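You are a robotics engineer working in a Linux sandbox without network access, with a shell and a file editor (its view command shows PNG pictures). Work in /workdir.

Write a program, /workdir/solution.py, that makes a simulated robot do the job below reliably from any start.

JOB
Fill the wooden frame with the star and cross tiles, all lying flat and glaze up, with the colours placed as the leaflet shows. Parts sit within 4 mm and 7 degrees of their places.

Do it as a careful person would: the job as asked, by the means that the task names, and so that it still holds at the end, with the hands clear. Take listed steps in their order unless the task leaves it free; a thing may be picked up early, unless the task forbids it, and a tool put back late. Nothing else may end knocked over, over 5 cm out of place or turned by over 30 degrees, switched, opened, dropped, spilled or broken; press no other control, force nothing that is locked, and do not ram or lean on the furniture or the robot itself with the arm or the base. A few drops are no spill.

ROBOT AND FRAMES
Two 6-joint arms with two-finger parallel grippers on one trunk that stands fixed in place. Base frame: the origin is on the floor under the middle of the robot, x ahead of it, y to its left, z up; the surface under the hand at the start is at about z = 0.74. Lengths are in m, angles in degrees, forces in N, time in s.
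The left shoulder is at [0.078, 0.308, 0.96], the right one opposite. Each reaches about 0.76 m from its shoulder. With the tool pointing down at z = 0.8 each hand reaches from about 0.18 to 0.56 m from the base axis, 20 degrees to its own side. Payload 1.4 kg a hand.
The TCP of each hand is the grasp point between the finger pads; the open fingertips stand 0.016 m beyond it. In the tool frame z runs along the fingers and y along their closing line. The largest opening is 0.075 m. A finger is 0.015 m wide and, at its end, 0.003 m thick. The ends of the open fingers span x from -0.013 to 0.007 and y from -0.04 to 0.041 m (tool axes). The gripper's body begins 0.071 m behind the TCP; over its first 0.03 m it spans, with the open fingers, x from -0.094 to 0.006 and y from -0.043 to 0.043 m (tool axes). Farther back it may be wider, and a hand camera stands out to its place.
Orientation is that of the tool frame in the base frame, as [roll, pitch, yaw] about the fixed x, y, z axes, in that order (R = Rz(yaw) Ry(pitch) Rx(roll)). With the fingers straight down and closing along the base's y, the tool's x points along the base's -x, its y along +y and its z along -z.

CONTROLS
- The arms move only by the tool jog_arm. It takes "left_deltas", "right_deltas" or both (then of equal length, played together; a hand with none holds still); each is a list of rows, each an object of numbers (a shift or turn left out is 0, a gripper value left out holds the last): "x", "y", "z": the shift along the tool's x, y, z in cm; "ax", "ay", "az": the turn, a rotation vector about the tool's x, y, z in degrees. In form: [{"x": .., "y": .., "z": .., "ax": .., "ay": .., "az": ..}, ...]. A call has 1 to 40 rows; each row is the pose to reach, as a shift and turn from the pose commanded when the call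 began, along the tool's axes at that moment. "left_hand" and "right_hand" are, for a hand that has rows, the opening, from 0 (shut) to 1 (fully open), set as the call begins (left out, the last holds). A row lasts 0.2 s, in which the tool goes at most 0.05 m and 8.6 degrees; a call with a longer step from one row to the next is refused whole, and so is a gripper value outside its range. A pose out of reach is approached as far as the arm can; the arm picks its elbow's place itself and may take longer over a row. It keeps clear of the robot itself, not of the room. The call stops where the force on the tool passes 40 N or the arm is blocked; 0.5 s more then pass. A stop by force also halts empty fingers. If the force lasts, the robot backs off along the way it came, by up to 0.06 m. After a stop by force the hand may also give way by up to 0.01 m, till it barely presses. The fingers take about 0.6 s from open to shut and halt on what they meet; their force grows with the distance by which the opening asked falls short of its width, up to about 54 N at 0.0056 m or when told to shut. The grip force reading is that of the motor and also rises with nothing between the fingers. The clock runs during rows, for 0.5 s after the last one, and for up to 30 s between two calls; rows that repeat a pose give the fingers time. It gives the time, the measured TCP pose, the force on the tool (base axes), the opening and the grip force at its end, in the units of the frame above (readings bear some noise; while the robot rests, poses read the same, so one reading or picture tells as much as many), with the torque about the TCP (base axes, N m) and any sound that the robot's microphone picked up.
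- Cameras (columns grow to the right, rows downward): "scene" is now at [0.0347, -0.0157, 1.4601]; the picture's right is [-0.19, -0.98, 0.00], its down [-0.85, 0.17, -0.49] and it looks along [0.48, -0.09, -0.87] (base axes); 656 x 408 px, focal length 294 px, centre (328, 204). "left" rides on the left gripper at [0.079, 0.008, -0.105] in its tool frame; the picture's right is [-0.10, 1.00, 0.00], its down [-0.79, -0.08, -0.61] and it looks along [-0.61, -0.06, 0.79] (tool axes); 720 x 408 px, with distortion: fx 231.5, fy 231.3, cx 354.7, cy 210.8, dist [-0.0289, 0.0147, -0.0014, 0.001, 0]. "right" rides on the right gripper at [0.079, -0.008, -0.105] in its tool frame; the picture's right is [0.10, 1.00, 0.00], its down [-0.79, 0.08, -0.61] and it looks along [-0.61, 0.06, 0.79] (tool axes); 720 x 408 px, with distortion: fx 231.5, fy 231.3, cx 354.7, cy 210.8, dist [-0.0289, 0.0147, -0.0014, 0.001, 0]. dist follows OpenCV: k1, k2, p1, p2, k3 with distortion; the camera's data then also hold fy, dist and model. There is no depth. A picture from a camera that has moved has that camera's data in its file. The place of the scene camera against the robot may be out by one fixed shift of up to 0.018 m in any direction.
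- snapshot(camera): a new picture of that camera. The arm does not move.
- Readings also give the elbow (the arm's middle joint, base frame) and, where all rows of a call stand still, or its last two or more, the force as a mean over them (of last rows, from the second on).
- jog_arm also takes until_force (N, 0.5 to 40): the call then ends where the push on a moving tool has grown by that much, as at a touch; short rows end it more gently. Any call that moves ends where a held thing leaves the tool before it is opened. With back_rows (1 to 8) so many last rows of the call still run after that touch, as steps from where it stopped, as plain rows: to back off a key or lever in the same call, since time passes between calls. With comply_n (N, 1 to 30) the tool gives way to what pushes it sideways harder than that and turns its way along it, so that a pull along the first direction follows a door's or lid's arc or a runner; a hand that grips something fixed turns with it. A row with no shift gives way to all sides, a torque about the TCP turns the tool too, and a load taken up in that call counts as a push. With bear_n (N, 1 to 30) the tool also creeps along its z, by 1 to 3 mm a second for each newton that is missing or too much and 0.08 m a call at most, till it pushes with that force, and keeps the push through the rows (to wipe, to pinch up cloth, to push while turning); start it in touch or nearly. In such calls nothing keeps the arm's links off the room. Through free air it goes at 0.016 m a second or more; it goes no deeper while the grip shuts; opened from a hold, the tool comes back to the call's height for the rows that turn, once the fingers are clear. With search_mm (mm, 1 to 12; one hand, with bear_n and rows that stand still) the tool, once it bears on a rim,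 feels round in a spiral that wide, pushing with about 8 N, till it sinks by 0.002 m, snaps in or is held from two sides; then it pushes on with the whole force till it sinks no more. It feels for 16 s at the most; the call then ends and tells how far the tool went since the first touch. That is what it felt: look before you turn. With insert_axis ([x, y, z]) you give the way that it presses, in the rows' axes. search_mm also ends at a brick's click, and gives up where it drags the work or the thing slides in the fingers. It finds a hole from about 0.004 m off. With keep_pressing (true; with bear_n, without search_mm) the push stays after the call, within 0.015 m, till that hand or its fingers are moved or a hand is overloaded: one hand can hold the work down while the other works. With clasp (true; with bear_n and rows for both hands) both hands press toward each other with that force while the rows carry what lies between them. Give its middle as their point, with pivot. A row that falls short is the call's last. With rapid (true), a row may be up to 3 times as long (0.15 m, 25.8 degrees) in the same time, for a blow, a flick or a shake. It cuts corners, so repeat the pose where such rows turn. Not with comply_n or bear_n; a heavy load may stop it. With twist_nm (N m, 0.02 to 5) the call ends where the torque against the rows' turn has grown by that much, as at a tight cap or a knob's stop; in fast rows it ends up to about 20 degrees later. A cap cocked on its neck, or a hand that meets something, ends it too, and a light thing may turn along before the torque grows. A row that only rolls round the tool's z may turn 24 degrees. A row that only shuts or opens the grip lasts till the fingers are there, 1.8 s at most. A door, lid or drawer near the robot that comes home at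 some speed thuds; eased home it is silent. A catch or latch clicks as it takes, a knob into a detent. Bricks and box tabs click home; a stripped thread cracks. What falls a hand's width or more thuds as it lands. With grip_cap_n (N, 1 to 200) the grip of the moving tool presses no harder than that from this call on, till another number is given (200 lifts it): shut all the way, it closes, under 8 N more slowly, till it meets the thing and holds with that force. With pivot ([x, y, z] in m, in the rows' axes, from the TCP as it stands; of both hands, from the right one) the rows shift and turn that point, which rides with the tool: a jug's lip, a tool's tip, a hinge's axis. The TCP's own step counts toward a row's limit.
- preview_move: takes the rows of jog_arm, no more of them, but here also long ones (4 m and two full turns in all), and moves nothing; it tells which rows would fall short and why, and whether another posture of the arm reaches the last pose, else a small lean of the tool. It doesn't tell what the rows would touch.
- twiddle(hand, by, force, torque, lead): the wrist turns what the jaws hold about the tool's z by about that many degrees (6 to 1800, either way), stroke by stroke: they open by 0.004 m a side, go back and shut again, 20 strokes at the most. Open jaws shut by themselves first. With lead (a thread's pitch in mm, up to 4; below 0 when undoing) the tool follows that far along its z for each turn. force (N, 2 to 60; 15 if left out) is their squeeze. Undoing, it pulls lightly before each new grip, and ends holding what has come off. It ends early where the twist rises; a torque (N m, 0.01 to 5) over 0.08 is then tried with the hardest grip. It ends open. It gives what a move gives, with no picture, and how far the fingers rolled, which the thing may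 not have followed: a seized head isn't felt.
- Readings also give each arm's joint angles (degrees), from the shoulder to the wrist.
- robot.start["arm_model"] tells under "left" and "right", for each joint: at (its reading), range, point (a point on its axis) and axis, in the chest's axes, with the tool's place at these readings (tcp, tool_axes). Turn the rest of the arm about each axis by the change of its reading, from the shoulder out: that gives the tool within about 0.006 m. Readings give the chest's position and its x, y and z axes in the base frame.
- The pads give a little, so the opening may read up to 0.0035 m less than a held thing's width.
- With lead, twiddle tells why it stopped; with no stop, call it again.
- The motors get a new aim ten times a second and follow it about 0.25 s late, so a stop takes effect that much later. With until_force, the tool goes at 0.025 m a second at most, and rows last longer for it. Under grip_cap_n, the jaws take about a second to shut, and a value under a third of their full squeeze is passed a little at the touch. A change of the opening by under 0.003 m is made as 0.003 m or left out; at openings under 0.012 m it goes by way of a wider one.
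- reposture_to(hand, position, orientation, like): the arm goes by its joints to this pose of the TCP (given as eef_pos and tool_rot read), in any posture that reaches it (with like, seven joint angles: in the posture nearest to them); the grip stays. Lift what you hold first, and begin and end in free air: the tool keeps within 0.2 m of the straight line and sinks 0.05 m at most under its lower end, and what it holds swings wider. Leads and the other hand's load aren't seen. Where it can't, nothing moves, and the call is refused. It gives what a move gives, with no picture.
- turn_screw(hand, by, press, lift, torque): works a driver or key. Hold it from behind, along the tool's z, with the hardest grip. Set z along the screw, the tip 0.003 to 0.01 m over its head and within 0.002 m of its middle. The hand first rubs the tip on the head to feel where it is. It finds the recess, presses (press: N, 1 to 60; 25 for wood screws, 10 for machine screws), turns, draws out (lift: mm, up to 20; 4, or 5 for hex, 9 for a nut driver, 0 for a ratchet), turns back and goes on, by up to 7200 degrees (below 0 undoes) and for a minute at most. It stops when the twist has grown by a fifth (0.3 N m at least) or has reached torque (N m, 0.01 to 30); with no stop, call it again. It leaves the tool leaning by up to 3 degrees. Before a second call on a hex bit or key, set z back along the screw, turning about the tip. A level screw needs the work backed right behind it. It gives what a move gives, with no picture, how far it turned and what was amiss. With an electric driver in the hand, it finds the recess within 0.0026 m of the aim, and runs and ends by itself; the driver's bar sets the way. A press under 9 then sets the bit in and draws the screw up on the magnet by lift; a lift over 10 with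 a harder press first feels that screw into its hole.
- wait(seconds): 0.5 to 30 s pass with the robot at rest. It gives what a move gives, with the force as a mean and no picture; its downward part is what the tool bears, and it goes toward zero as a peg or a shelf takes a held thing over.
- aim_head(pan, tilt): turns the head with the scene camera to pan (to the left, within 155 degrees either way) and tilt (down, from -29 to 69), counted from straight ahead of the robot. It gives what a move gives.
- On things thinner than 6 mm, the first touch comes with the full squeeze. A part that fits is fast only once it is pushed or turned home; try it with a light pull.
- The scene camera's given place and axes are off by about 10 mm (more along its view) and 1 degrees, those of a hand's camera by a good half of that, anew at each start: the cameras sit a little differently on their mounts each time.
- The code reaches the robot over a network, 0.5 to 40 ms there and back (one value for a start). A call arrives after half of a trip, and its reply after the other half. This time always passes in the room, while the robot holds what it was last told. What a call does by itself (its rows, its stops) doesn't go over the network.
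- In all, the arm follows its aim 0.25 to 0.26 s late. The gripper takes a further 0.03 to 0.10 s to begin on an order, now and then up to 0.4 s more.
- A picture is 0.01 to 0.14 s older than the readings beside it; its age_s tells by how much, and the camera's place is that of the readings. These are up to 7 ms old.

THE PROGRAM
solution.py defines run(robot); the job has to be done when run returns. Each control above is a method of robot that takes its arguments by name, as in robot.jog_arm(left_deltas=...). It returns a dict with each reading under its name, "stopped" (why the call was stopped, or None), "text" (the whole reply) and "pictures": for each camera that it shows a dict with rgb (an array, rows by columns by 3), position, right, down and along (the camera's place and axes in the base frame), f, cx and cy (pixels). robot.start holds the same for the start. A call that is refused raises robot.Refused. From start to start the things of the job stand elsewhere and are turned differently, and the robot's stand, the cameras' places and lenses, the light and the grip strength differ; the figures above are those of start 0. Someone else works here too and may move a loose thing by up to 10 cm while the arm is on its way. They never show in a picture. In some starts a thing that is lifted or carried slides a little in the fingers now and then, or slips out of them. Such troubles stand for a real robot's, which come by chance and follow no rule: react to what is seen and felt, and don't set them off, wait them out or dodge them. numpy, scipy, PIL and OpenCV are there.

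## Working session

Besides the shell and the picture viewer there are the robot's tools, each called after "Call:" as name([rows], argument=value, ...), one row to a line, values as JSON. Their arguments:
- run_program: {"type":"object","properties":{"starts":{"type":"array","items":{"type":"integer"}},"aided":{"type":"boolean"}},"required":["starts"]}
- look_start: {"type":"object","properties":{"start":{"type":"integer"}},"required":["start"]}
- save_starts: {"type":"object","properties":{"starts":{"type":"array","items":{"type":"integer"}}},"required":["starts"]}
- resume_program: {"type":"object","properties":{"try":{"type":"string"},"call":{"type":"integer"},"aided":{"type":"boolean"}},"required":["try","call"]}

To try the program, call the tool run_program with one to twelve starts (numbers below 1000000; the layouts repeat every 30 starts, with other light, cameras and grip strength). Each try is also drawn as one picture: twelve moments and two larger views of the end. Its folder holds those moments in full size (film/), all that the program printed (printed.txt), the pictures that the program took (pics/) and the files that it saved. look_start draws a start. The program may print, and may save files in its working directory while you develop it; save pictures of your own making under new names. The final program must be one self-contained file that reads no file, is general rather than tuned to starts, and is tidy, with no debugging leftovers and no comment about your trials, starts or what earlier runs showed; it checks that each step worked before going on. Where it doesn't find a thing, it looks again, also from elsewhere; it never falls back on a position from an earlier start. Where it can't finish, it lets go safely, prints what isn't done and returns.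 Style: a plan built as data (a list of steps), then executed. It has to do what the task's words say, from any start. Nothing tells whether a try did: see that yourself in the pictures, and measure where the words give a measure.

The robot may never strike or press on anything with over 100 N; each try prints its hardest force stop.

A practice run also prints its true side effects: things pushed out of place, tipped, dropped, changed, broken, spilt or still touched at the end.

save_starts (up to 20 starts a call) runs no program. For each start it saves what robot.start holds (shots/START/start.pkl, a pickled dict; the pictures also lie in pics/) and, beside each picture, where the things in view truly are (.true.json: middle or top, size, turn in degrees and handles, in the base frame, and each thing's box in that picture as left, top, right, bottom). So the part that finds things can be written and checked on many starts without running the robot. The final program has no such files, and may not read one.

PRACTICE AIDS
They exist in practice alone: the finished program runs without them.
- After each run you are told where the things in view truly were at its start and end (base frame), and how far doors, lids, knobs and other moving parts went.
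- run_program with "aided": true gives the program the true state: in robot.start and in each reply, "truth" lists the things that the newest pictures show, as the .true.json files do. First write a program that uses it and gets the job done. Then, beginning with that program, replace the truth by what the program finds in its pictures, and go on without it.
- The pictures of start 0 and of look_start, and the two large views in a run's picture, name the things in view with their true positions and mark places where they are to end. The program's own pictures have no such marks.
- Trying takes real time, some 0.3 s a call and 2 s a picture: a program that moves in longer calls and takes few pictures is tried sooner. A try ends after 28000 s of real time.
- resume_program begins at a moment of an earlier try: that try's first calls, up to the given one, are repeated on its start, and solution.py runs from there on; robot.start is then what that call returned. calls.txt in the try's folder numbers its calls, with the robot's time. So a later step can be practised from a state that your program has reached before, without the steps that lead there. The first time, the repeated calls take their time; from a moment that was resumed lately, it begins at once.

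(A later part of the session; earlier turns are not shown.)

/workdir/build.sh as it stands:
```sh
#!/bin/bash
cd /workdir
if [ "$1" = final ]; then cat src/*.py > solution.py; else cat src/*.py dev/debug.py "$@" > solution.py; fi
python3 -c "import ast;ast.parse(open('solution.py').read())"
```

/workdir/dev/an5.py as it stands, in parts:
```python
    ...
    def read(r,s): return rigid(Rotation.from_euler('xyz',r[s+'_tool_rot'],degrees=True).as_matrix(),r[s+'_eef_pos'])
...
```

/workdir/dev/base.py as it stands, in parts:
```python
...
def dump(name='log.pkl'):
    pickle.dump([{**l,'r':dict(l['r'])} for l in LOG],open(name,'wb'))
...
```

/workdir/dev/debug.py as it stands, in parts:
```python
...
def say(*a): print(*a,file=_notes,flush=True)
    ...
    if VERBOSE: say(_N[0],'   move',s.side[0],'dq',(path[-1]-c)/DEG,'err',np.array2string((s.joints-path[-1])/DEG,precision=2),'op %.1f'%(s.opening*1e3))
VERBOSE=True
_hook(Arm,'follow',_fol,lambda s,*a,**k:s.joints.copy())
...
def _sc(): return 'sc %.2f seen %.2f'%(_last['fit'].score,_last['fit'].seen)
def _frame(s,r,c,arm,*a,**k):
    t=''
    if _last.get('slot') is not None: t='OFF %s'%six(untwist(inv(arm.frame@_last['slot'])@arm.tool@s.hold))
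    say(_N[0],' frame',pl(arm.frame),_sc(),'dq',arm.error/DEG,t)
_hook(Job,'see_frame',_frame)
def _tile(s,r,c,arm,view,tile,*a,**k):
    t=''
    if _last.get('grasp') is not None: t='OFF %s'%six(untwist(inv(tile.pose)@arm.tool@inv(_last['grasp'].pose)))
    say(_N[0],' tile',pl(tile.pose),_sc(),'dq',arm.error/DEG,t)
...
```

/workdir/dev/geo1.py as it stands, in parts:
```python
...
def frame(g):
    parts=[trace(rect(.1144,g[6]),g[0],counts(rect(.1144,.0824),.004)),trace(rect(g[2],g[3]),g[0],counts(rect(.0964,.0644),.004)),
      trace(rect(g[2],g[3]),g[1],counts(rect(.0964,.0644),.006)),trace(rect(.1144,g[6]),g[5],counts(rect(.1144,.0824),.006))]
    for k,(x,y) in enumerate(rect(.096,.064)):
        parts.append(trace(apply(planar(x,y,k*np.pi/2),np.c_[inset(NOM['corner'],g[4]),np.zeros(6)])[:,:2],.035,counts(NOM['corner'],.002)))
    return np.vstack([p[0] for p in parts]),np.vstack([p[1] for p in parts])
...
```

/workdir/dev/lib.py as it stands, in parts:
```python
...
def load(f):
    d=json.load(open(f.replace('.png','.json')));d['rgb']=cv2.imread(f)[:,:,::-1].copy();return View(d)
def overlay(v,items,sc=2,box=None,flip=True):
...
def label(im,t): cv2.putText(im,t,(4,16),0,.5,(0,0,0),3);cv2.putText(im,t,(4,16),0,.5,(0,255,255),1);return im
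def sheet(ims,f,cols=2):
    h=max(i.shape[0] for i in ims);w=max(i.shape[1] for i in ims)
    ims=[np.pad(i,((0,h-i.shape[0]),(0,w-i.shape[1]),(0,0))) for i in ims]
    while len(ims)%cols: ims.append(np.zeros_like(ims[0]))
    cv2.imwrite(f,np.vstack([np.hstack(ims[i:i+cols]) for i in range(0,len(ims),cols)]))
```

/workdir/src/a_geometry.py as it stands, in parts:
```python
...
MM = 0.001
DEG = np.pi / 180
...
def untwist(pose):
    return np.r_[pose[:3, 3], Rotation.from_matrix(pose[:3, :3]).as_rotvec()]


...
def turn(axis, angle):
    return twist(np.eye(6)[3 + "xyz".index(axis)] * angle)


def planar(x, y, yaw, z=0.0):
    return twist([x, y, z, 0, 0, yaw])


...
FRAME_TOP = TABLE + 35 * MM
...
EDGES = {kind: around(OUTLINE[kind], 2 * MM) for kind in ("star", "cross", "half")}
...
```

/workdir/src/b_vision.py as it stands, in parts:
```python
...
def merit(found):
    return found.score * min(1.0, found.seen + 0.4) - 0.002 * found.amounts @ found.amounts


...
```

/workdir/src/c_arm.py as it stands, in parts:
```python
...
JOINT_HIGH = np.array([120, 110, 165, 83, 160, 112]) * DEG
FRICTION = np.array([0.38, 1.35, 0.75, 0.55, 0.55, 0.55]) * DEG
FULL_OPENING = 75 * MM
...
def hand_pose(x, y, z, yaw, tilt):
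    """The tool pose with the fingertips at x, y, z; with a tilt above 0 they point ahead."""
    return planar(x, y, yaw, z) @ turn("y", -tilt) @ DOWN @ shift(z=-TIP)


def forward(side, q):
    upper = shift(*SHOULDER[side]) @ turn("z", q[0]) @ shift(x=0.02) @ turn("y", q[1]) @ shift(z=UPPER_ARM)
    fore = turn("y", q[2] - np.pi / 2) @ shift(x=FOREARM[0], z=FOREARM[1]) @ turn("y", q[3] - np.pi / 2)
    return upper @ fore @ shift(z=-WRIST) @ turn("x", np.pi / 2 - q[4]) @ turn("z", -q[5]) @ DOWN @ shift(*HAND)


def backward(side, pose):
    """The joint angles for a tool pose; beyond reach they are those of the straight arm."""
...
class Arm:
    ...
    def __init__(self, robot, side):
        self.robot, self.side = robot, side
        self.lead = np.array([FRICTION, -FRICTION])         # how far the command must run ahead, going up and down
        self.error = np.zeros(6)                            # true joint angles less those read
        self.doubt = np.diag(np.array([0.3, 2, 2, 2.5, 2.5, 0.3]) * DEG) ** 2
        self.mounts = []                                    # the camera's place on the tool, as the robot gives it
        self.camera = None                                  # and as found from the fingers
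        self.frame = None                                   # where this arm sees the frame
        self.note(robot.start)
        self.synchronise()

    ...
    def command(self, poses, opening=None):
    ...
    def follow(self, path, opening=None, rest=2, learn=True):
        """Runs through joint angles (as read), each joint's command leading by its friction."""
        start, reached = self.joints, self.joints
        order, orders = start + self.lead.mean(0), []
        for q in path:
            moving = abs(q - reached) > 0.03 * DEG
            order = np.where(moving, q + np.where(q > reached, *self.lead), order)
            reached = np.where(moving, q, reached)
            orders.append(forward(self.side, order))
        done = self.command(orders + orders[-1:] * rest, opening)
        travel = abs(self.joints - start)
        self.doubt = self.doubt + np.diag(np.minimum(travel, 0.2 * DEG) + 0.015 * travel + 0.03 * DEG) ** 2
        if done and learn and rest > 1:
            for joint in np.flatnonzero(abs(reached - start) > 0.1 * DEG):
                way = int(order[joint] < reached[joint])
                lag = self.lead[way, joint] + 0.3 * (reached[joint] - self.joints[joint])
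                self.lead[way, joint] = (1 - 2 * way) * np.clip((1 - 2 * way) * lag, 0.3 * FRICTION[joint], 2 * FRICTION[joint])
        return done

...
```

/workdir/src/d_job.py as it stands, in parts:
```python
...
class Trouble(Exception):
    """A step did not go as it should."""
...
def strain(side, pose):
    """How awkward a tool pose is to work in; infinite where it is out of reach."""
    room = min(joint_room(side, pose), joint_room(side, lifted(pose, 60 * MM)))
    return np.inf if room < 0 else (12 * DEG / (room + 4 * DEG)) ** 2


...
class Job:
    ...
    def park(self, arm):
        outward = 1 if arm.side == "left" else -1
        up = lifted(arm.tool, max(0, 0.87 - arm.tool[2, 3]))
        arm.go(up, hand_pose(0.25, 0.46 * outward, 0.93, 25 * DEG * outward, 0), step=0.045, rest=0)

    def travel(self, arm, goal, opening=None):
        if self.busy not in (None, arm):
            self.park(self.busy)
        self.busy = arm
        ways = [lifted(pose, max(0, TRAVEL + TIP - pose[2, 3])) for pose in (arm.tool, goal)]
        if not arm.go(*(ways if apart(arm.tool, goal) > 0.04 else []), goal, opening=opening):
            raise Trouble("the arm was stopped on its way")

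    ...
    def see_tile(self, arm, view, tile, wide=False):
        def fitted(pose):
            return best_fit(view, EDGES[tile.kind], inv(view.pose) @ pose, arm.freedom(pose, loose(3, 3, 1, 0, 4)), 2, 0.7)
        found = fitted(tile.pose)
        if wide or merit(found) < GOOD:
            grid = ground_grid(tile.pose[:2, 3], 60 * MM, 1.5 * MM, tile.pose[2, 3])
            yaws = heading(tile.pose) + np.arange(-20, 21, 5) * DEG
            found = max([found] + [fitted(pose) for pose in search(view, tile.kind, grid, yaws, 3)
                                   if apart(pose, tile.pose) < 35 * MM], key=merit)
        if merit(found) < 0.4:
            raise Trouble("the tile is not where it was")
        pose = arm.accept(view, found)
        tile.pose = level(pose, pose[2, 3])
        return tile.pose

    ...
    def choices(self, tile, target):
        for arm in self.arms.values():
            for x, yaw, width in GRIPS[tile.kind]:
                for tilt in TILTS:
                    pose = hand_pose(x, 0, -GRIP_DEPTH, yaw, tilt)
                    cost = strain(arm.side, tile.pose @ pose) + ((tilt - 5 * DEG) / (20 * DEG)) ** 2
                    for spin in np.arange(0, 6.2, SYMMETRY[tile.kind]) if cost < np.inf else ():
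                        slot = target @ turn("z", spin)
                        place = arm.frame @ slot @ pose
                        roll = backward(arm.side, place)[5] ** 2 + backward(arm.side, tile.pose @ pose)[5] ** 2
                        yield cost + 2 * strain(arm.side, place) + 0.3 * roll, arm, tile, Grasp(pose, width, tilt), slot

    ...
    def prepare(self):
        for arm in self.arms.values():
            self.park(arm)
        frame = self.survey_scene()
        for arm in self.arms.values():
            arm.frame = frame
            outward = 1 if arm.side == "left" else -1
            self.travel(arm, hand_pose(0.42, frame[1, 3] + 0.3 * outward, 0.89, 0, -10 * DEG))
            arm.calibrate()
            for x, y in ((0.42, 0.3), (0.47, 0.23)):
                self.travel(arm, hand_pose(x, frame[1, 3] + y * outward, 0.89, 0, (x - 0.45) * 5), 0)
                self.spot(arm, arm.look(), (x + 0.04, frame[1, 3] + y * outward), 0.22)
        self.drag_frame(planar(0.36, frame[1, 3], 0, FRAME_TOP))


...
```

```bash
cd /workdir; cat >> dev/an8.py <<'E'
print('----')
def J(q):
    T=forward('right',q);J=np.transpose([untwist(inv(T)@forward('right',q+1e-5*e))/1e-5 for e in np.eye(6)]);return np.vstack([T[:3,:3]@J[:3],T[:3,:3]@J[3:]])
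def cart(q,dq):
    x=J(q*DEG)@(dq*DEG);Z=turn('z',-q[0]*DEG)[:3,:3];return np.r_[Z@x[:3]/MM,Z@x[3:]/DEG]
for (s,g,l),r in list(zip(R,res)):
    if not np.isnan(r[1:4]).any(): print(s['rows'],'step',cart(s['cmd'],s['cmd']-s['prev']).round(1),'dq3 %5.1f'%(s['cmd']-s['prev'])[2],'res',r[1:4],cart(s['cmd'],np.nan_to_num(r))[[0,2,4]])
E
python3 dev/an8.py | sed -n '/----/,$p' | cut -c1-150
```

```text
----
3 step [ 4.60 12.20 -7.70  1.70  0.60  2.70] dq3  -2.7 res [-0.37  0.58 -0.27] [-0.97  0.34 -0.06]
7 step [ 5.40  2.60 13.20 -2.00 -3.40  1.10] dq3   2.6 res [-0.06  1.04 -0.49] [-2.85 -4.17  0.51]
7 step [-10.80 -15.60   3.10  -0.60   2.20  -4.80] dq3  -0.1 res [-0.23  0.41 -0.40] [ 0.12  0.01 -0.22]
3 step [-0.40  6.20  0.60 -1.90 -0.30  4.60] dq3   1.3 res [-0.12  0.12  0.06] [-0.70  0.38  0.09]
3 step [-3.10  1.80 -7.30 -2.40  2.50 -1.20] dq3  -3.0 res [ 0.14 -0.07  0.11] [-0.35 -0.78  0.16]
7 step [  3.40 -17.80  20.30   1.90  -3.60   1.10] dq3   2.9 res [-0.07  0.14  0.08] [-0.97 -0.11  0.17]
3 step [-15.90  26.50  13.10   3.60   0.60   1.90] dq3   4.3 res [ 0.05 -0.05 -0.05] [ 0.29 -0.24 -0.02]
3 step [-12.80 -18.30 -13.90  -2.30   4.30  -5.00] dq3  -1.2 res [-0.39  0.27 -0.11] [ 0.02  1.80 -0.26]
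7 step [18.60 12.90 30.90  1.70 -6.50  4.40] dq3  -0.4 res [-0.54  0.81 -0.64] [-0.36  0.74 -0.34]
7 step [10.80 14.00 11.00 -2.50 -2.10  3.00] dq3  -2.6 res [-0.08  0.21  0.09] [-1.22 -0.36  0.22]
3 step [-22.50  -9.10  -9.00   2.70   4.30  -5.10] dq3   3.7 res [-0.18  0.21  0.08] [-1.00  0.51  0.10]
3 step [  5.90 -21.80  -1.10  -2.00   0.20   1.00] dq3  -3.0 res [ 0.17 -1.05  0.73] [ 1.61  3.21 -0.13]
7 step [  7.60 -22.30  41.70  -2.20  -4.80  -4.50] dq3  -1.3 res [-0.29 -0.10 -0.04] [ 1.06  2.86 -0.44]
4 step [-30.10  -5.70 -42.80  -0.50   8.90   1.80] dq3   2.5 res [-0.02 -0.12  0.30] [-0.69  0.75  0.18]
3 step [ 25.10 -19.90  36.00  -3.70  -7.30   0.40] dq3  -2.9 res [ 0.54 -0.56  0.06] [ 1.63 -1.75  0.01]
8 step [-33.90  -6.10 -38.80   2.80   9.30  -3.50] dq3   2.8 res [ 0.10 -0.37  0.35] [ 0.16  0.80  0.07]
7 step [26.00 33.00 45.30  2.20 -9.00  3.20] dq3  -1.9 res [-0.09 -0.29  0.02] [ 1.14  2.15 -0.33]
4 step [-40.90 -32.20 -48.30  -3.40  10.80  -1.30] dq3   4.2 res [-0.11 -0.04  0.16] [-0.13  1.02 -0.02]
3 step [ 5.20  6.70 22.90 -2.80 -2.00  3.80] dq3  -1.8 res [ 0.17 -0.36  0.09] [ 1.17  0.24 -0.14]
3 step [  7.20 -12.00   2.30   2.30  -0.90  -4.40] dq3  -2.1 res [ 0.08 -0.09 -0.02] [ 0.38 -0.27 -0.03]
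3 step [-13.70  16.80  12.70  -1.00   1.30  -0.80] dq3   1.7 res [ 0.21 -0.57  0.37] [ 0.73  0.85  0.04]
7 step [ 10.50 -15.30 -21.30   1.60   0.10   0.40] dq3  -2.2 res [ 0.10 -0.14  0.36] [-1.08 -0.20  0.33]
7 step [ -0.00 -19.90   0.10  -3.10   0.90   0.10] dq3  -1.8 res [-0.21  0.29 -0.37] [ 0.61  0.38 -0.30]
3 step [ 3.70 20.00 14.10  2.60 -3.50  0.00] dq3   3.4 res [-0.18  0.03  0.10] [-0.17  1.29 -0.08]
3 step [ 7.50 32.30 29.20  3.90 -3.30  1.60] dq3  -1.9 res [ 0.35 -0.52  0.16] [ 1.16 -0.38  0.00]
7 step [ 12.20 -33.60 -25.80  -3.80  -0.60  -1.70] dq3  -1.0 res [-0.35  0.56 -0.22] [-0.80  0.37 -0.11]
7 step [-19.10  21.40  12.10   1.60   2.40   5.30] dq3   2.6 res [ 0.08 -0.13  0.39] [-1.20 -0.10  0.34]
4 step [ 26.80 -25.30  35.50  -1.90  -8.00  -4.70] dq3  -2.6 res [-0.17  0.36 -0.13] [-0.81 -0.33  0.05]
8 step [-36.40  20.60 -45.80   3.30   9.80   4.70] dq3   3.5 res [-0.28  0.03  0.09] [ 0.12  1.99 -0.17]
7 step [12.60  6.80 39.70 -1.60 -5.10 -0.40] dq3  -2.4 res [-0.28 -0.01 -0.03] [ 0.54  2.26 -0.31]
3 step [ -6.10 -25.10 -11.00  -1.00   0.40  -4.60] dq3   3.7 res [-0.04  0.36 -0.16] [-0.98 -1.30  0.16]
3 step [ 15.50  17.70 -10.30   1.90  -1.90  -0.10] dq3  -2.4 res [ 0.01  0.02 -0.22] [ 0.80 -0.20 -0.19]
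7 step [ -1.70 -26.10  36.60  -2.40  -2.10  -0.60] dq3  -1.2 res [-0.16  0.64 -0.45] [-0.76 -1.57  0.02]
7 step [-5.10 12.50 -5.90 -1.90  0.50  4.40] dq3   2.8 res [-0.27  0.44 -0.25] [-0.61  0.18 -0.08]
3 step [ 11.10  -6.20 -25.80   4.10   0.20  -3.50] dq3  -2.1 res [ 0.48 -0.04  0.63] [-3.48 -3.72  1.07]
3 step [-4.00 28.00 -5.50  3.00  2.60  4.30] dq3  -3.1 res [-0.04  0.05 -0.10] [ 0.32  0.13 -0.10]
7 step [  4.00 -14.20  14.70  -1.50  -3.50  -4.50] dq3   3.1 res [-0.13 -0.08  0.38] [-0.99  1.33  0.16]
7 step [  1.00 -23.40  15.90  -2.00  -0.50  -0.60] dq3  -2.2 res [ 0.13 -0.53  0.40] [ 0.58  1.32 -0.02]
4 step [-13.90  21.10 -48.80   2.40   4.30   3.40] dq3   3.9 res [ 0.38 -0.89  0.79] [ 0.31  0.83  0.29]
3 step [ 7.50 28.40 28.70  2.00 -3.30  0.20] dq3  -1.8 res [ 0.05  0.10 -0.07] [-0.11 -0.87  0.06]
7 step [ 12.50 -16.90 -25.10  -3.20  -0.40   0.50] dq3  -1.6 res [ 0.20 -0.43  0.21] [ 0.82  0.30 -0.02]
7 step [ 2.60  6.20 39.90  3.20 -3.30  1.70] dq3  -1.6 res [ 0.45 -0.62  0.42] [ 0.42 -0.78  0.25]
4 step [-31.90 -24.50 -46.50  -3.50   8.20  -4.20] dq3   4.5 res [-0.52  0.88 -0.60] [-0.79  0.26 -0.25]
3 step [26.30 11.20 30.00 -2.60 -7.50 -1.20] dq3  -2.4 res [-0.02  0.00 -0.17] [ 0.68  0.27 -0.17]
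7 step [-18.80  -6.50  -3.00   1.50   3.70   1.80] dq3   2.3 res [ 0.31 -0.41  0.35] [-0.03 -0.65  0.25]
7 step [ -5.40  -8.90 -23.20   0.70   3.50  -3.20] dq3  -1.5 res [-0.12  0.20 -0.09] [-0.24  0.06 -0.04]
4 step [24.00 29.40 43.60  1.20 -8.40  5.30] dq3  -2.0 res [-0.29  1.00 -0.36] [-2.56 -2.32  0.36]
```

```bash
cd /workdir; cat >> dev/an8.py <<'E'
print('=====')
st=np.array([norm(cart(s['cmd'],s['cmd']-s['prev'])[:3]) for s,g,l in R])
for lo,hi in((0,4),(4,8),(8,14),(14,25),(25,40),(40,99)):
    m=(st>=lo)&(st<hi);print(lo,hi,m.sum(),np.nanstd(res[m],0))
for j in range(6):
    a=res[:-1,j];b=res[1:,j];m=~np.isnan(a+b);print('auto',j,'%.2f'%np.corrcoef(a[m],b[m])[0,1],end=' ')
E
python3 dev/an8.py 2>/dev/null | sed -n '/=====/,$p' | cut -c1-150
cat > dev/x2.py <<'E'
def _run(robot):
    global VERBOSE
    VERBOSE=False
    job=Job(robot)
    for arm in job.arms.values(): job.park(arm)
    arm=job.arms['right']
    job.travel(arm,hand_pose(0.44,0.0,0.86,0,15*DEG))
    J=lambda: np.array(_last['right_joint angles'])[[0,1,3,4,5,6]]
    for name,joint,inc,n in (('j4+',3,.15,24),('j4-',3,-.15,24),('j2+',1,.1,16),('j3-',2,-.2,16)):
        q=arm.joints.copy();q[joint]+=np.sign(inc)*FRICTION[joint];lags=[]
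        for k in range(n):
            q[joint]+=inc*DEG;arm.command([forward('right',q)]*3);lags.append(q[joint]/DEG-J()[joint])
        say(name,np.array2string(np.array(lags),precision=2))
    q=arm.joints.copy();q[3]+=1.5*DEG;q[2]+=2*DEG;q[1]-=2*DEG;arm.command([forward('right',q)]*3);lags=[]
    for k in range(10):
        arm.command([forward('right',q)]*3);lags.append(q/DEG-J())
    say('same',np.array2string(np.array(lags)[:,1:4].T,precision=2));lags=[]
    for k in range(14):
        q[5]+=(-1)**k*.6*DEG;arm.command([forward('right',q)]*3);lags.append(q/DEG-J())
    say('wiggle j6',np.array2string(np.array(lags)[:,1:4].T,precision=2))
    home=arm.joints.copy();lags=[]
    for k in range(24):
        q=home.copy();q[3]+=(-1)**k*1.2*DEG;arm.command([forward('right',q)]*3);lags.append(q/DEG-J())
    say('back and forth',np.array2string(np.array(lags)[:,3].reshape(-1,2).T,precision=2))
E
./build.sh dev/x2.py
```

```text
=====
0 4 5 [  nan   nan   nan  0.10  0.08  0.15]
4 8 21 [ 0.00  0.00  0.00  0.13  0.10  0.14]
8 14 24 [ 0.25  0.00  0.19  0.24  0.13  0.16]
14 25 23 [ 0.23  0.29  0.53  0.32  0.15  0.09]
25 40 18 [ 0.15  0.24  0.34  0.30  0.13  0.15]
40 99 19 [ 0.23  0.29  0.50  0.31  0.12  0.19]
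auto 0 0.27 auto 1 0.16 auto 2 0.34 auto 3 0.21 auto 4 -0.10 auto 5 -0.08 
```

Call:
run_program(starts=[23], aided=true)

```text
start 23: the program ran to its end; ended at 153 s after 134 calls; force stops 0; side effects: none; picture: runs/012_start23/film.png
truly, at the start (base frame, m): tile frame middle [0.494, -0.015, 0.757], turned -82.0 degrees; blue star tile middle [0.411, 0.185, 0.754], turned -85.0 degrees; yellow star tile middle [0.488, 0.28, 0.754], turned -59.0 degrees; cross tile middle [0.588, 0.242, 0.754], turned -65.0 degrees; yellow star tile middle [0.404, 0.273, 0.754], turned -46.0 degrees; white star tile middle [0.496, 0.192, 0.754], turned -33.0 degrees; white star tile middle [0.481, 0.368, 0.754], turned -72.0 degrees; blue star tile middle [0.396, 0.361, 0.754], turned -20.0 degrees; half cross tile middle [0.397, -0.234, 0.754], turned -92.0 degrees; cross tile middle [0.554, -0.298, 0.754], turned -107.0 degrees; half cross tile middle [0.374, -0.413, 0.754], turned -105.0 degrees; half cross tile middle [0.386, -0.319, 0.754], turned -27.0 degrees; half cross tile middle [0.425, -0.416, 0.754], turned 78.0 degrees; half cross tile middle [0.446, -0.334, 0.754], turned 93.0 degrees; half cross tile middle [0.461, -0.25, 0.754], turned 168.0 degrees; yellow t-shirt middle [0.351, -0.659, 0.773], its own corners (two of the hem, then the upper outer ends) [[0.287, -0.654, 0.741], [0.325, -0.664, 0.741], [0.376, -0.752, 0.741], [0.301, -0.58, 0.741]], the middle of its top edge [0.448, -0.675, 0.741], 22% lying open
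truly, at the end (base frame, m): tile frame middle [0.494, -0.015, 0.757], turned -82.0 degrees; blue star tile middle [0.411, 0.185, 0.754], turned -85.0 degrees; yellow star tile middle [0.488, 0.28, 0.754], turned -59.0 degrees; cross tile middle [0.588, 0.242, 0.754], turned -65.0 degrees; yellow star tile middle [0.404, 0.273, 0.754], turned -46.0 degrees; white star tile middle [0.496, 0.192, 0.754], turned -33.0 degrees; white star tile middle [0.481, 0.368, 0.754], turned -72.0 degrees; blue star tile middle [0.396, 0.361, 0.754], turned -20.0 degrees; half cross tile middle [0.397, -0.234, 0.754], turned -92.0 degrees; cross tile middle [0.554, -0.298, 0.754], turned -107.0 degrees; half cross tile middle [0.446, -0.334, 0.754], turned 93.0 degrees; half cross tile middle [0.461, -0.25, 0.754], turned 168.0 degrees; left tile tray middle [0.536, 0.284, 0.747], turned -85.0 degrees; right tile tray middle [0.507, -0.339, 0.747], turned -97.0 degrees; tile leaflet middle [0.824, -0.109, 0.873], turned -92.0 degrees
```

```bash
cd /workdir; R=$(ls -d runs/* | tail -1); cat $R/notes.txt
```

```text
j4+ [0.54 0.69 0.74 0.89 1.04 0.69 0.84 1.09 0.64 0.69 0.84 0.89 1.04 0.59 0.74 0.69 0.84 0.99 0.54 0.69 0.64 0.79 0.94 0.29]
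j4- [-0.67 -0.82 -0.97 -0.72 -0.97 -1.12 -0.87 -1.02 -0.57 -0.72 -0.77 -0.92 -1.07 -0.72 -0.77 -0.92 -1.17 -0.72 -0.77 -0.62 -0.47 -0.62 -0.77 -0.82]
j2+ [1.41 1.51 1.31 1.41 1.41 1.61 1.61 1.41 1.51 1.61 1.71 1.41 1.51 1.61 1.71 1.11]
j3- [-1.03 -1.33 -1.43 -0.93 -1.03 -1.23 -0.93 -0.43 -0.23 -0.33 -0.53 -0.73 -0.83 -1.03 -1.13 -0.93]
same [[-1.66 -1.66 -1.66 -1.56 -1.56 -1.56 -1.56 -1.56 -1.56 -1.56]
 [ 0.54  0.54  0.54  0.54  0.44  0.44  0.44  0.44  0.44  0.44]
 [ 0.60  0.60  0.60  0.60  0.60  0.60  0.60  0.60  0.60  0.60]]
wiggle j6 [[-1.46 -1.46 -1.46 -1.46 -1.46 -1.46 -1.46 -1.46 -1.46 -1.36 -1.36 -1.36 -1.36 -1.36]
 [ 0.34  0.34  0.24  0.24  0.24  0.24  0.24  0.24  0.24  0.24  0.24  0.14  0.24  0.14]
 [ 0.60  0.60  0.60  0.60  0.60  0.60  0.60  0.60  0.60  0.60  0.60  0.60  0.60  0.60]]
back and forth [[ 0.95  1.15  0.75  0.75  0.35  0.55  0.45  0.85  0.75  0.45  0.55  0.45]
 [-1.05 -0.75 -0.85 -0.65 -1.05 -1.15 -1.25 -0.95 -0.65 -0.75 -1.05 -0.45]]
real time 95 clock 152.7 calls 134
```

```bash
cd /workdir; python3 - <<'E'
import re
p='src/c_arm.py';s=open(p).read()
s=s.replace("FRICTION = np.array([0.38, 1.35, 0.75, 0.55, 0.55, 0.55]) * DEG","FRICTION = np.array([[0.35, 1.35, 0.5, 0.62, 0.6, 0.55], [-0.35, -1.45, -0.85, -0.62, -0.6, -0.55]]) * DEG")
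s=s.replace("self.lead = np.array([FRICTION, -FRICTION])         #","self.lead = FRICTION.copy()                         #")
s=s.replace("""        order, orders = start + self.lead.mean(0), []
""","""        order, orders = start + self.lead.mean(0), []
        stuck = backward(self.side, self.aim) - start
        up, down = (self.lead + [np.clip(stuck, self.lead[0], 2 * self.lead[0]), np.clip(stuck, 2 * self.lead[1], self.lead[1])]) / 2
""")
s=s.replace("np.where(q > reached, *self.lead)","np.where(q > reached, up, down)")
s=s.replace("""                lag = self.lead[way, joint] + 0.3 * (reached[joint] - self.joints[joint])
                self.lead[way, joint] = (1 - 2 * way) * np.clip((1 - 2 * way) * lag, 0.3 * FRICTION[joint], 2 * FRICTION[joint])
""","""                lag = 0.85 * self.lead[way, joint] + 0.15 * (order[joint] - self.joints[joint])
                self.lead[way, joint] = FRICTION[way, joint] * np.clip(lag / FRICTION[way, joint], 0.5, 1.6)
""")
s=s.replace("for joint in np.flatnonzero(abs(reached - start) > 0.1 * DEG):","for joint in np.flatnonzero(travel > 0.2 * DEG):")
open(p,'w').write(s)
p='src/d_job.py';s=open(p).read()
s=s.replace("""                    cost = strain(arm.side, tile.pose @ pose) + ((tilt - 5 * DEG) / (20 * DEG)) ** 2
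""","""                    cost = strain(arm.side, tile.pose @ pose) + ((tilt - 5 * DEG) / (20 * DEG)) ** 2 + 2.5 * (yaw == np.pi)
""")
s=s.replace("""        if merit(found) < 0.4:
            raise Trouble("the tile is not in the hand")""","""        if found.score < 0.35:
            raise Trouble("the tile is not in the hand")""")
s=s.replace("planar(0.36, frame[1, 3], 0, FRAME_TOP)","planar(0.33, frame[1, 3], -10 * DEG, FRAME_TOP)")
s=s.replace("""            for x, y in ((0.42, 0.3), (0.47, 0.23)):
                self.travel(arm, hand_pose(x, frame[1, 3] + y * outward, 0.89, 0, (x - 0.45) * 5), 0)
""","""            for x, y in ((0.42, 0.3), (0.47, 0.23), (0.47, 0.33)):
                self.travel(arm, hand_pose(x, frame[1, 3] + y * outward, 0.89, 0, (x - 0.45) * 5), FULL_OPENING)
""")
open(p,'w').write(s)
E
sed -i 's/^VERBOSE=True/VERBOSE=False/' dev/debug.py; ./build.sh
```

```text
(no output)
```

Call:
run_program(starts=[1], aided=true)

```text
start 1: the program crashed; ended at 123 s after 107 calls; force stops 0; side effects: edge tile1 is still touched; picture: runs/013_start1/film.png
truly, at the start (base frame, m): tile frame middle [0.453, -0.017, 0.757], turned -104.0 degrees; blue star tile middle [0.386, 0.251, 0.754], turned -92.0 degrees; yellow star tile middle [0.475, 0.335, 0.754], turned -66.0 degrees; cross tile middle [0.569, 0.285, 0.754], turned -72.0 degrees; yellow star tile middle [0.39, 0.339, 0.754], turned -53.0 degrees; white star tile middle [0.471, 0.247, 0.754], turned -40.0 degrees; white star tile middle [0.478, 0.424, 0.754], turned -79.0 degrees; blue star tile middle [0.393, 0.427, 0.754], turned -27.0 degrees; half cross tile middle [0.408, -0.218, 0.754], turned -85.0 degrees; cross tile middle [0.572, -0.262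, 0.754], turned -100.0 degrees; half cross tile middle [0.408, -0.399, 0.754], turned -98.0 degrees; half cross tile middle [0.407, -0.304, 0.754], turned -20.0 degrees; half cross tile middle [0.459, -0.395, 0.754], turned 85.0 degrees; half cross tile middle [0.469, -0.311, 0.754], turned 100.0 degrees; half cross tile middle [0.474, -0.226, 0.754], turned 175.0 degrees; right tile tray middle [0.53, -0.308, 0.747], turned -90.0 degrees
truly, at the end (base frame, m): tile frame middle [0.383, -0.019, 0.757], turned -102.0 degrees; blue star tile middle [0.386, 0.251, 0.754], turned -92.0 degrees; yellow star tile middle [0.475, 0.335, 0.754], turned -66.0 degrees; cross tile middle [0.569, 0.285, 0.754], turned -72.0 degrees; yellow star tile middle [0.39, 0.339, 0.754], turned -53.0 degrees; white star tile middle [0.471, 0.247, 0.754], turned -40.0 degrees; white star tile middle [0.478, 0.424, 0.754], turned -79.0 degrees; blue star tile middle [0.393, 0.427, 0.754], turned -27.0 degrees; half cross tile middle [0.408, -0.218, 0.754], turned -85.0 degrees; cross tile middle [0.572, -0.262, 0.754], turned -100.0 degrees; half cross tile middle [0.423, -0.06, 0.775], turned 77.0 degrees; half cross tile middle [0.436, 0.001, 0.766], turned 78.0 degrees; half cross tile middle [0.474, -0.226, 0.754], turned 175.0 degrees; right tile tray middle [0.53, -0.308, 0.747], turned -90.0 degrees; left tile tray middle [0.523, 0.334, 0.747], turned -92.0 degrees; tile leaflet middle [0.842, -0.091, 0.873], turned -90.0 degrees
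Traceback (most recent call last):
  File "solution.py", line 849, in run
    try: _run(_Rec(robot))
         ~~~~^^^^^^^^^^^^^
  File "solution.py", line 775, in run
    job.lay(*step)
    ~~~~~~~^^^^^^^
  File "solution.py", line 747, in lay
    self.insert(arm, slot)
    ~~~~~~~~~~~^^^^^^^^^^^
  File "solution.py", line 805, in g
    try: r=f(s,*a,**k)
           ~^^^^^^^^^^
  File "solution.py", line 726, in insert
    off = miss()
  File "solution.py", line 714, in miss
    self.see_frame(arm, self.see_held(arm, loose(0.5, 0.5, 0.5, 1, 1)))
    ~~~~~~~~~~~~~~^^^^^^^^^^^^^^^^^^^^^^^^^^^^^^^^^^^^^^^^^^^^^^^^^^^^^
  File "solution.py", line 805, in g
    try: r=f(s,*a,**k)
           ~^^^^^^^^^^
  File "solution.py", line 602, in see_frame
    raise Trouble("the frame is not in sight")
<run_path>.Trouble: the frame is not in sight
```

```bash
cd /workdir; R=$(ls -d runs/* | tail -1); grep -v -e ' held' -e ' tile (' -e spot $R/notes.txt | sed 's/ dq \[[^]]*\]//; s/ lead.*//' | cut -c1-130 | head -120
```

```text
11 calibrate left True [ -3.6  -1.0 -10.1   0.3   0.3   0.3]
23 calibrate right True [-4.6  2.4 -7.1 -0.1 -0.3 -0.3]
29 DRAG to (330 -28 775.0 -10.0)
31  frame (448 -8 775.0 -11.9) sc 0.69 seen 0.80 
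33  frame (448 -8 775.0 -12.1) sc 0.69 seen 0.46 
35  frame (448 -8 775.0 -12.2) sc 0.69 seen 0.39 
38  frame (448 -8 775.0 -12.1) sc 0.71 seen 0.36 
40  frame (376 -5 775.0 -9.3) sc 0.76 seen 0.40 
44  frame (377 -6 775.0 -9.9) sc 0.71 seen 0.66 
44 PICK right half teal (406 -320 763.0 71.5) tilt 15 w 31 q [ -0.5  29.2 119.0  17.5  94.6  17.4]
57 INSERT (64 32 0.0 180.0) q [ 40.4  55.6  67.2  47.0  80.6 -39.2]
59  frame (373 -9 775.0 -9.8) sc 0.70 seen 0.46 OFF [ 2.1 -1.4 32.0  0.4 -1.3  0.5]
61  frame (373 -9 775.0 -10.0) sc 0.69 seen 0.47 OFF [ 1.1 -0.0 16.6 -0.2 -0.4  0.3]
63  frame (374 -9 775.0 -10.1) sc 0.66 seen 0.48 OFF [ 1.6  1.8 15.0 -0.3 -0.4 -0.0]
65  frame (374 -9 775.0 -10.1) sc 0.67 seen 0.47 OFF [ 1.3  1.8 15.3 -0.3 -0.3 -0.0]
67  frame (374 -9 775.0 -10.0) sc 0.69 seen 0.46 OFF [-0.9 -0.7 20.0 -0.9 -0.0 -0.1]
69  frame (374 -8 775.0 -9.9) sc 0.69 seen 0.46 OFF [-0.8 -0.5 20.1 -0.8 -0.2 -0.1]
71  frame (374 -9 775.0 -9.9) sc 0.69 seen 0.46 OFF [-0.8 -0.4 20.2 -0.8 -0.2 -0.1]
73  frame (374 -9 775.0 -10.0) sc 0.67 seen 0.47 OFF [ 0.6  0.6 11.3 -0.1 -0.6  0.1]
75  frame (374 -9 775.0 -10.1) sc 0.70 seen 0.46 OFF [-0.2 -0.4 10.0 -0.3 -0.4  0.2]
77  frame (374 -9 775.0 -10.1) sc 0.64 seen 0.53 
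77 CHECK [-0.4  0.4 -2.1 -1.5 -0.0 -0.1] sc 0.67
80  frame (374 -9 775.0 -10.0) sc 0.69 seen 0.56 
80 CHECK [-0.6  0.8 -1.6 -2.0  2.0 -0.4] sc 0.78
80 PICK right half teal (395 -396 763.0 -6.7) tilt 5 w 31 q [-19.9  35.6 107.7  35.6  94.9  76.7]
93 INSERT (64 -32 0.0 180.0) q [ 36.9  48.9  79.5  47.4  84.6 -43.5]
95  frame (374 -3 775.0 -10.1) sc 0.54 seen 0.58 OFF [-0.3  7.6 37.3 -1.6 -0.5  0.8]
97  frame (373 -4 775.0 -10.4) sc 0.59 seen 0.55 OFF [ 1.3  0.4 18.8 -0.6 -1.4  0.7]
99  frame (373 -5 775.0 -10.5) sc 0.58 seen 0.54 OFF [ 0.3  0.2 18.9 -0.7 -1.3 -0.3]
101  frame (372 -3 775.0 -10.3) sc 0.59 seen 0.53 OFF [-1.4  1.2 13.7  0.1 -0.6 -0.3]
103  frame (372 -4 775.0 -10.3) sc 0.58 seen 0.53 OFF [-0.5  0.2 13.2 -0.2 -1.0  0.1]
105  frame (372 -4 775.0 -10.4) sc 0.57 seen 0.53 OFF [ 1.0  1.5  7.8  0.2 -1.5 -0.0]
107 TROUBLE in see_frame the frame is not in sight
real time 160 clock 122.5 calls 107
```

```bash
cd /workdir; cat >> dev/lib.py <<'E'
def runlog(run):
    run=glob.glob(f'/workdir/runs/{run}*')[0];L,F=pickle.load(open(run+'/log.pkl','rb'))
    files=[f for f in sorted(glob.glob(run+'/pics/*.png'),key=lambda f:int(f.split('/')[-1].split('_')[0])) if not f.split('/')[-1].startswith('000_')]
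    ns=[n for n,l in enumerate(L) if l[0]=='snapshot']
    return L,F,dict(zip(ns,files))
E
cat > dev/ov.py <<'E'
# ov.py run cols scale box|auto n...
exec(open('/workdir/dev/lib.py').read())
L,F,P=runlog(sys.argv[1]);ims=[]
box=None if sys.argv[4]=='all' else 'auto' if sys.argv[4]=='auto' else tuple(map(int,sys.argv[4].split(',')))
for n in map(int,sys.argv[5:]):
    n=min(k for k in P if k>=n);v=load(P[n]);v.image=255*(v.image/255)**.8
    items=[(EDGES[f[2]],f[3],(0,0,255) if f[2]=='frame' else (255,0,255)) for f in F if f[0]==n and f[2] in EDGES]
    ims.append(label(overlay(v,items,float(sys.argv[3]),box if items or box!='auto' else None,'scene' not in P[n]),str(n)))
sheet(ims,'/workdir/dev/a.png',int(sys.argv[2]))
E
python3 - <<'E'
p='/workdir/dev/debug.py';s=open(p).read()
s=s.replace("""def _frame(s,r,c,arm,*a,**k):
    t=''""","""def _frame(s,r,c,arm,*a,**k):
    t='';_FITS[-1]=_FITS[-1][:2]+('frame',)+_FITS[-1][3:]""")
s=s.replace("""def _tile(s,r,c,arm,view,tile,*a,**k):
    t=''""","""def _tile(s,r,c,arm,view,tile,*a,**k):
    t='';_FITS[-1]=_FITS[-1][:2]+(tile.kind,)+_FITS[-1][3:]""")
open(p,'w').write(s)
import pickle
L,F=pickle.load(open('/workdir/runs/013_start1/log.pkl','rb'))
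F=[f[:2]+('frame',)+f[3:] if f[2]=='world' and (56<f[0]<81 or f[0]>93 or f[0]<45) else f for f in F]
pickle.dump((L,F),open('/workdir/runs/013_start1/log.pkl','wb'))
E
python3 dev/ov.py 013 2 1.5 100,0,660,290 61 80 95 105
```

```text
(no output)
```

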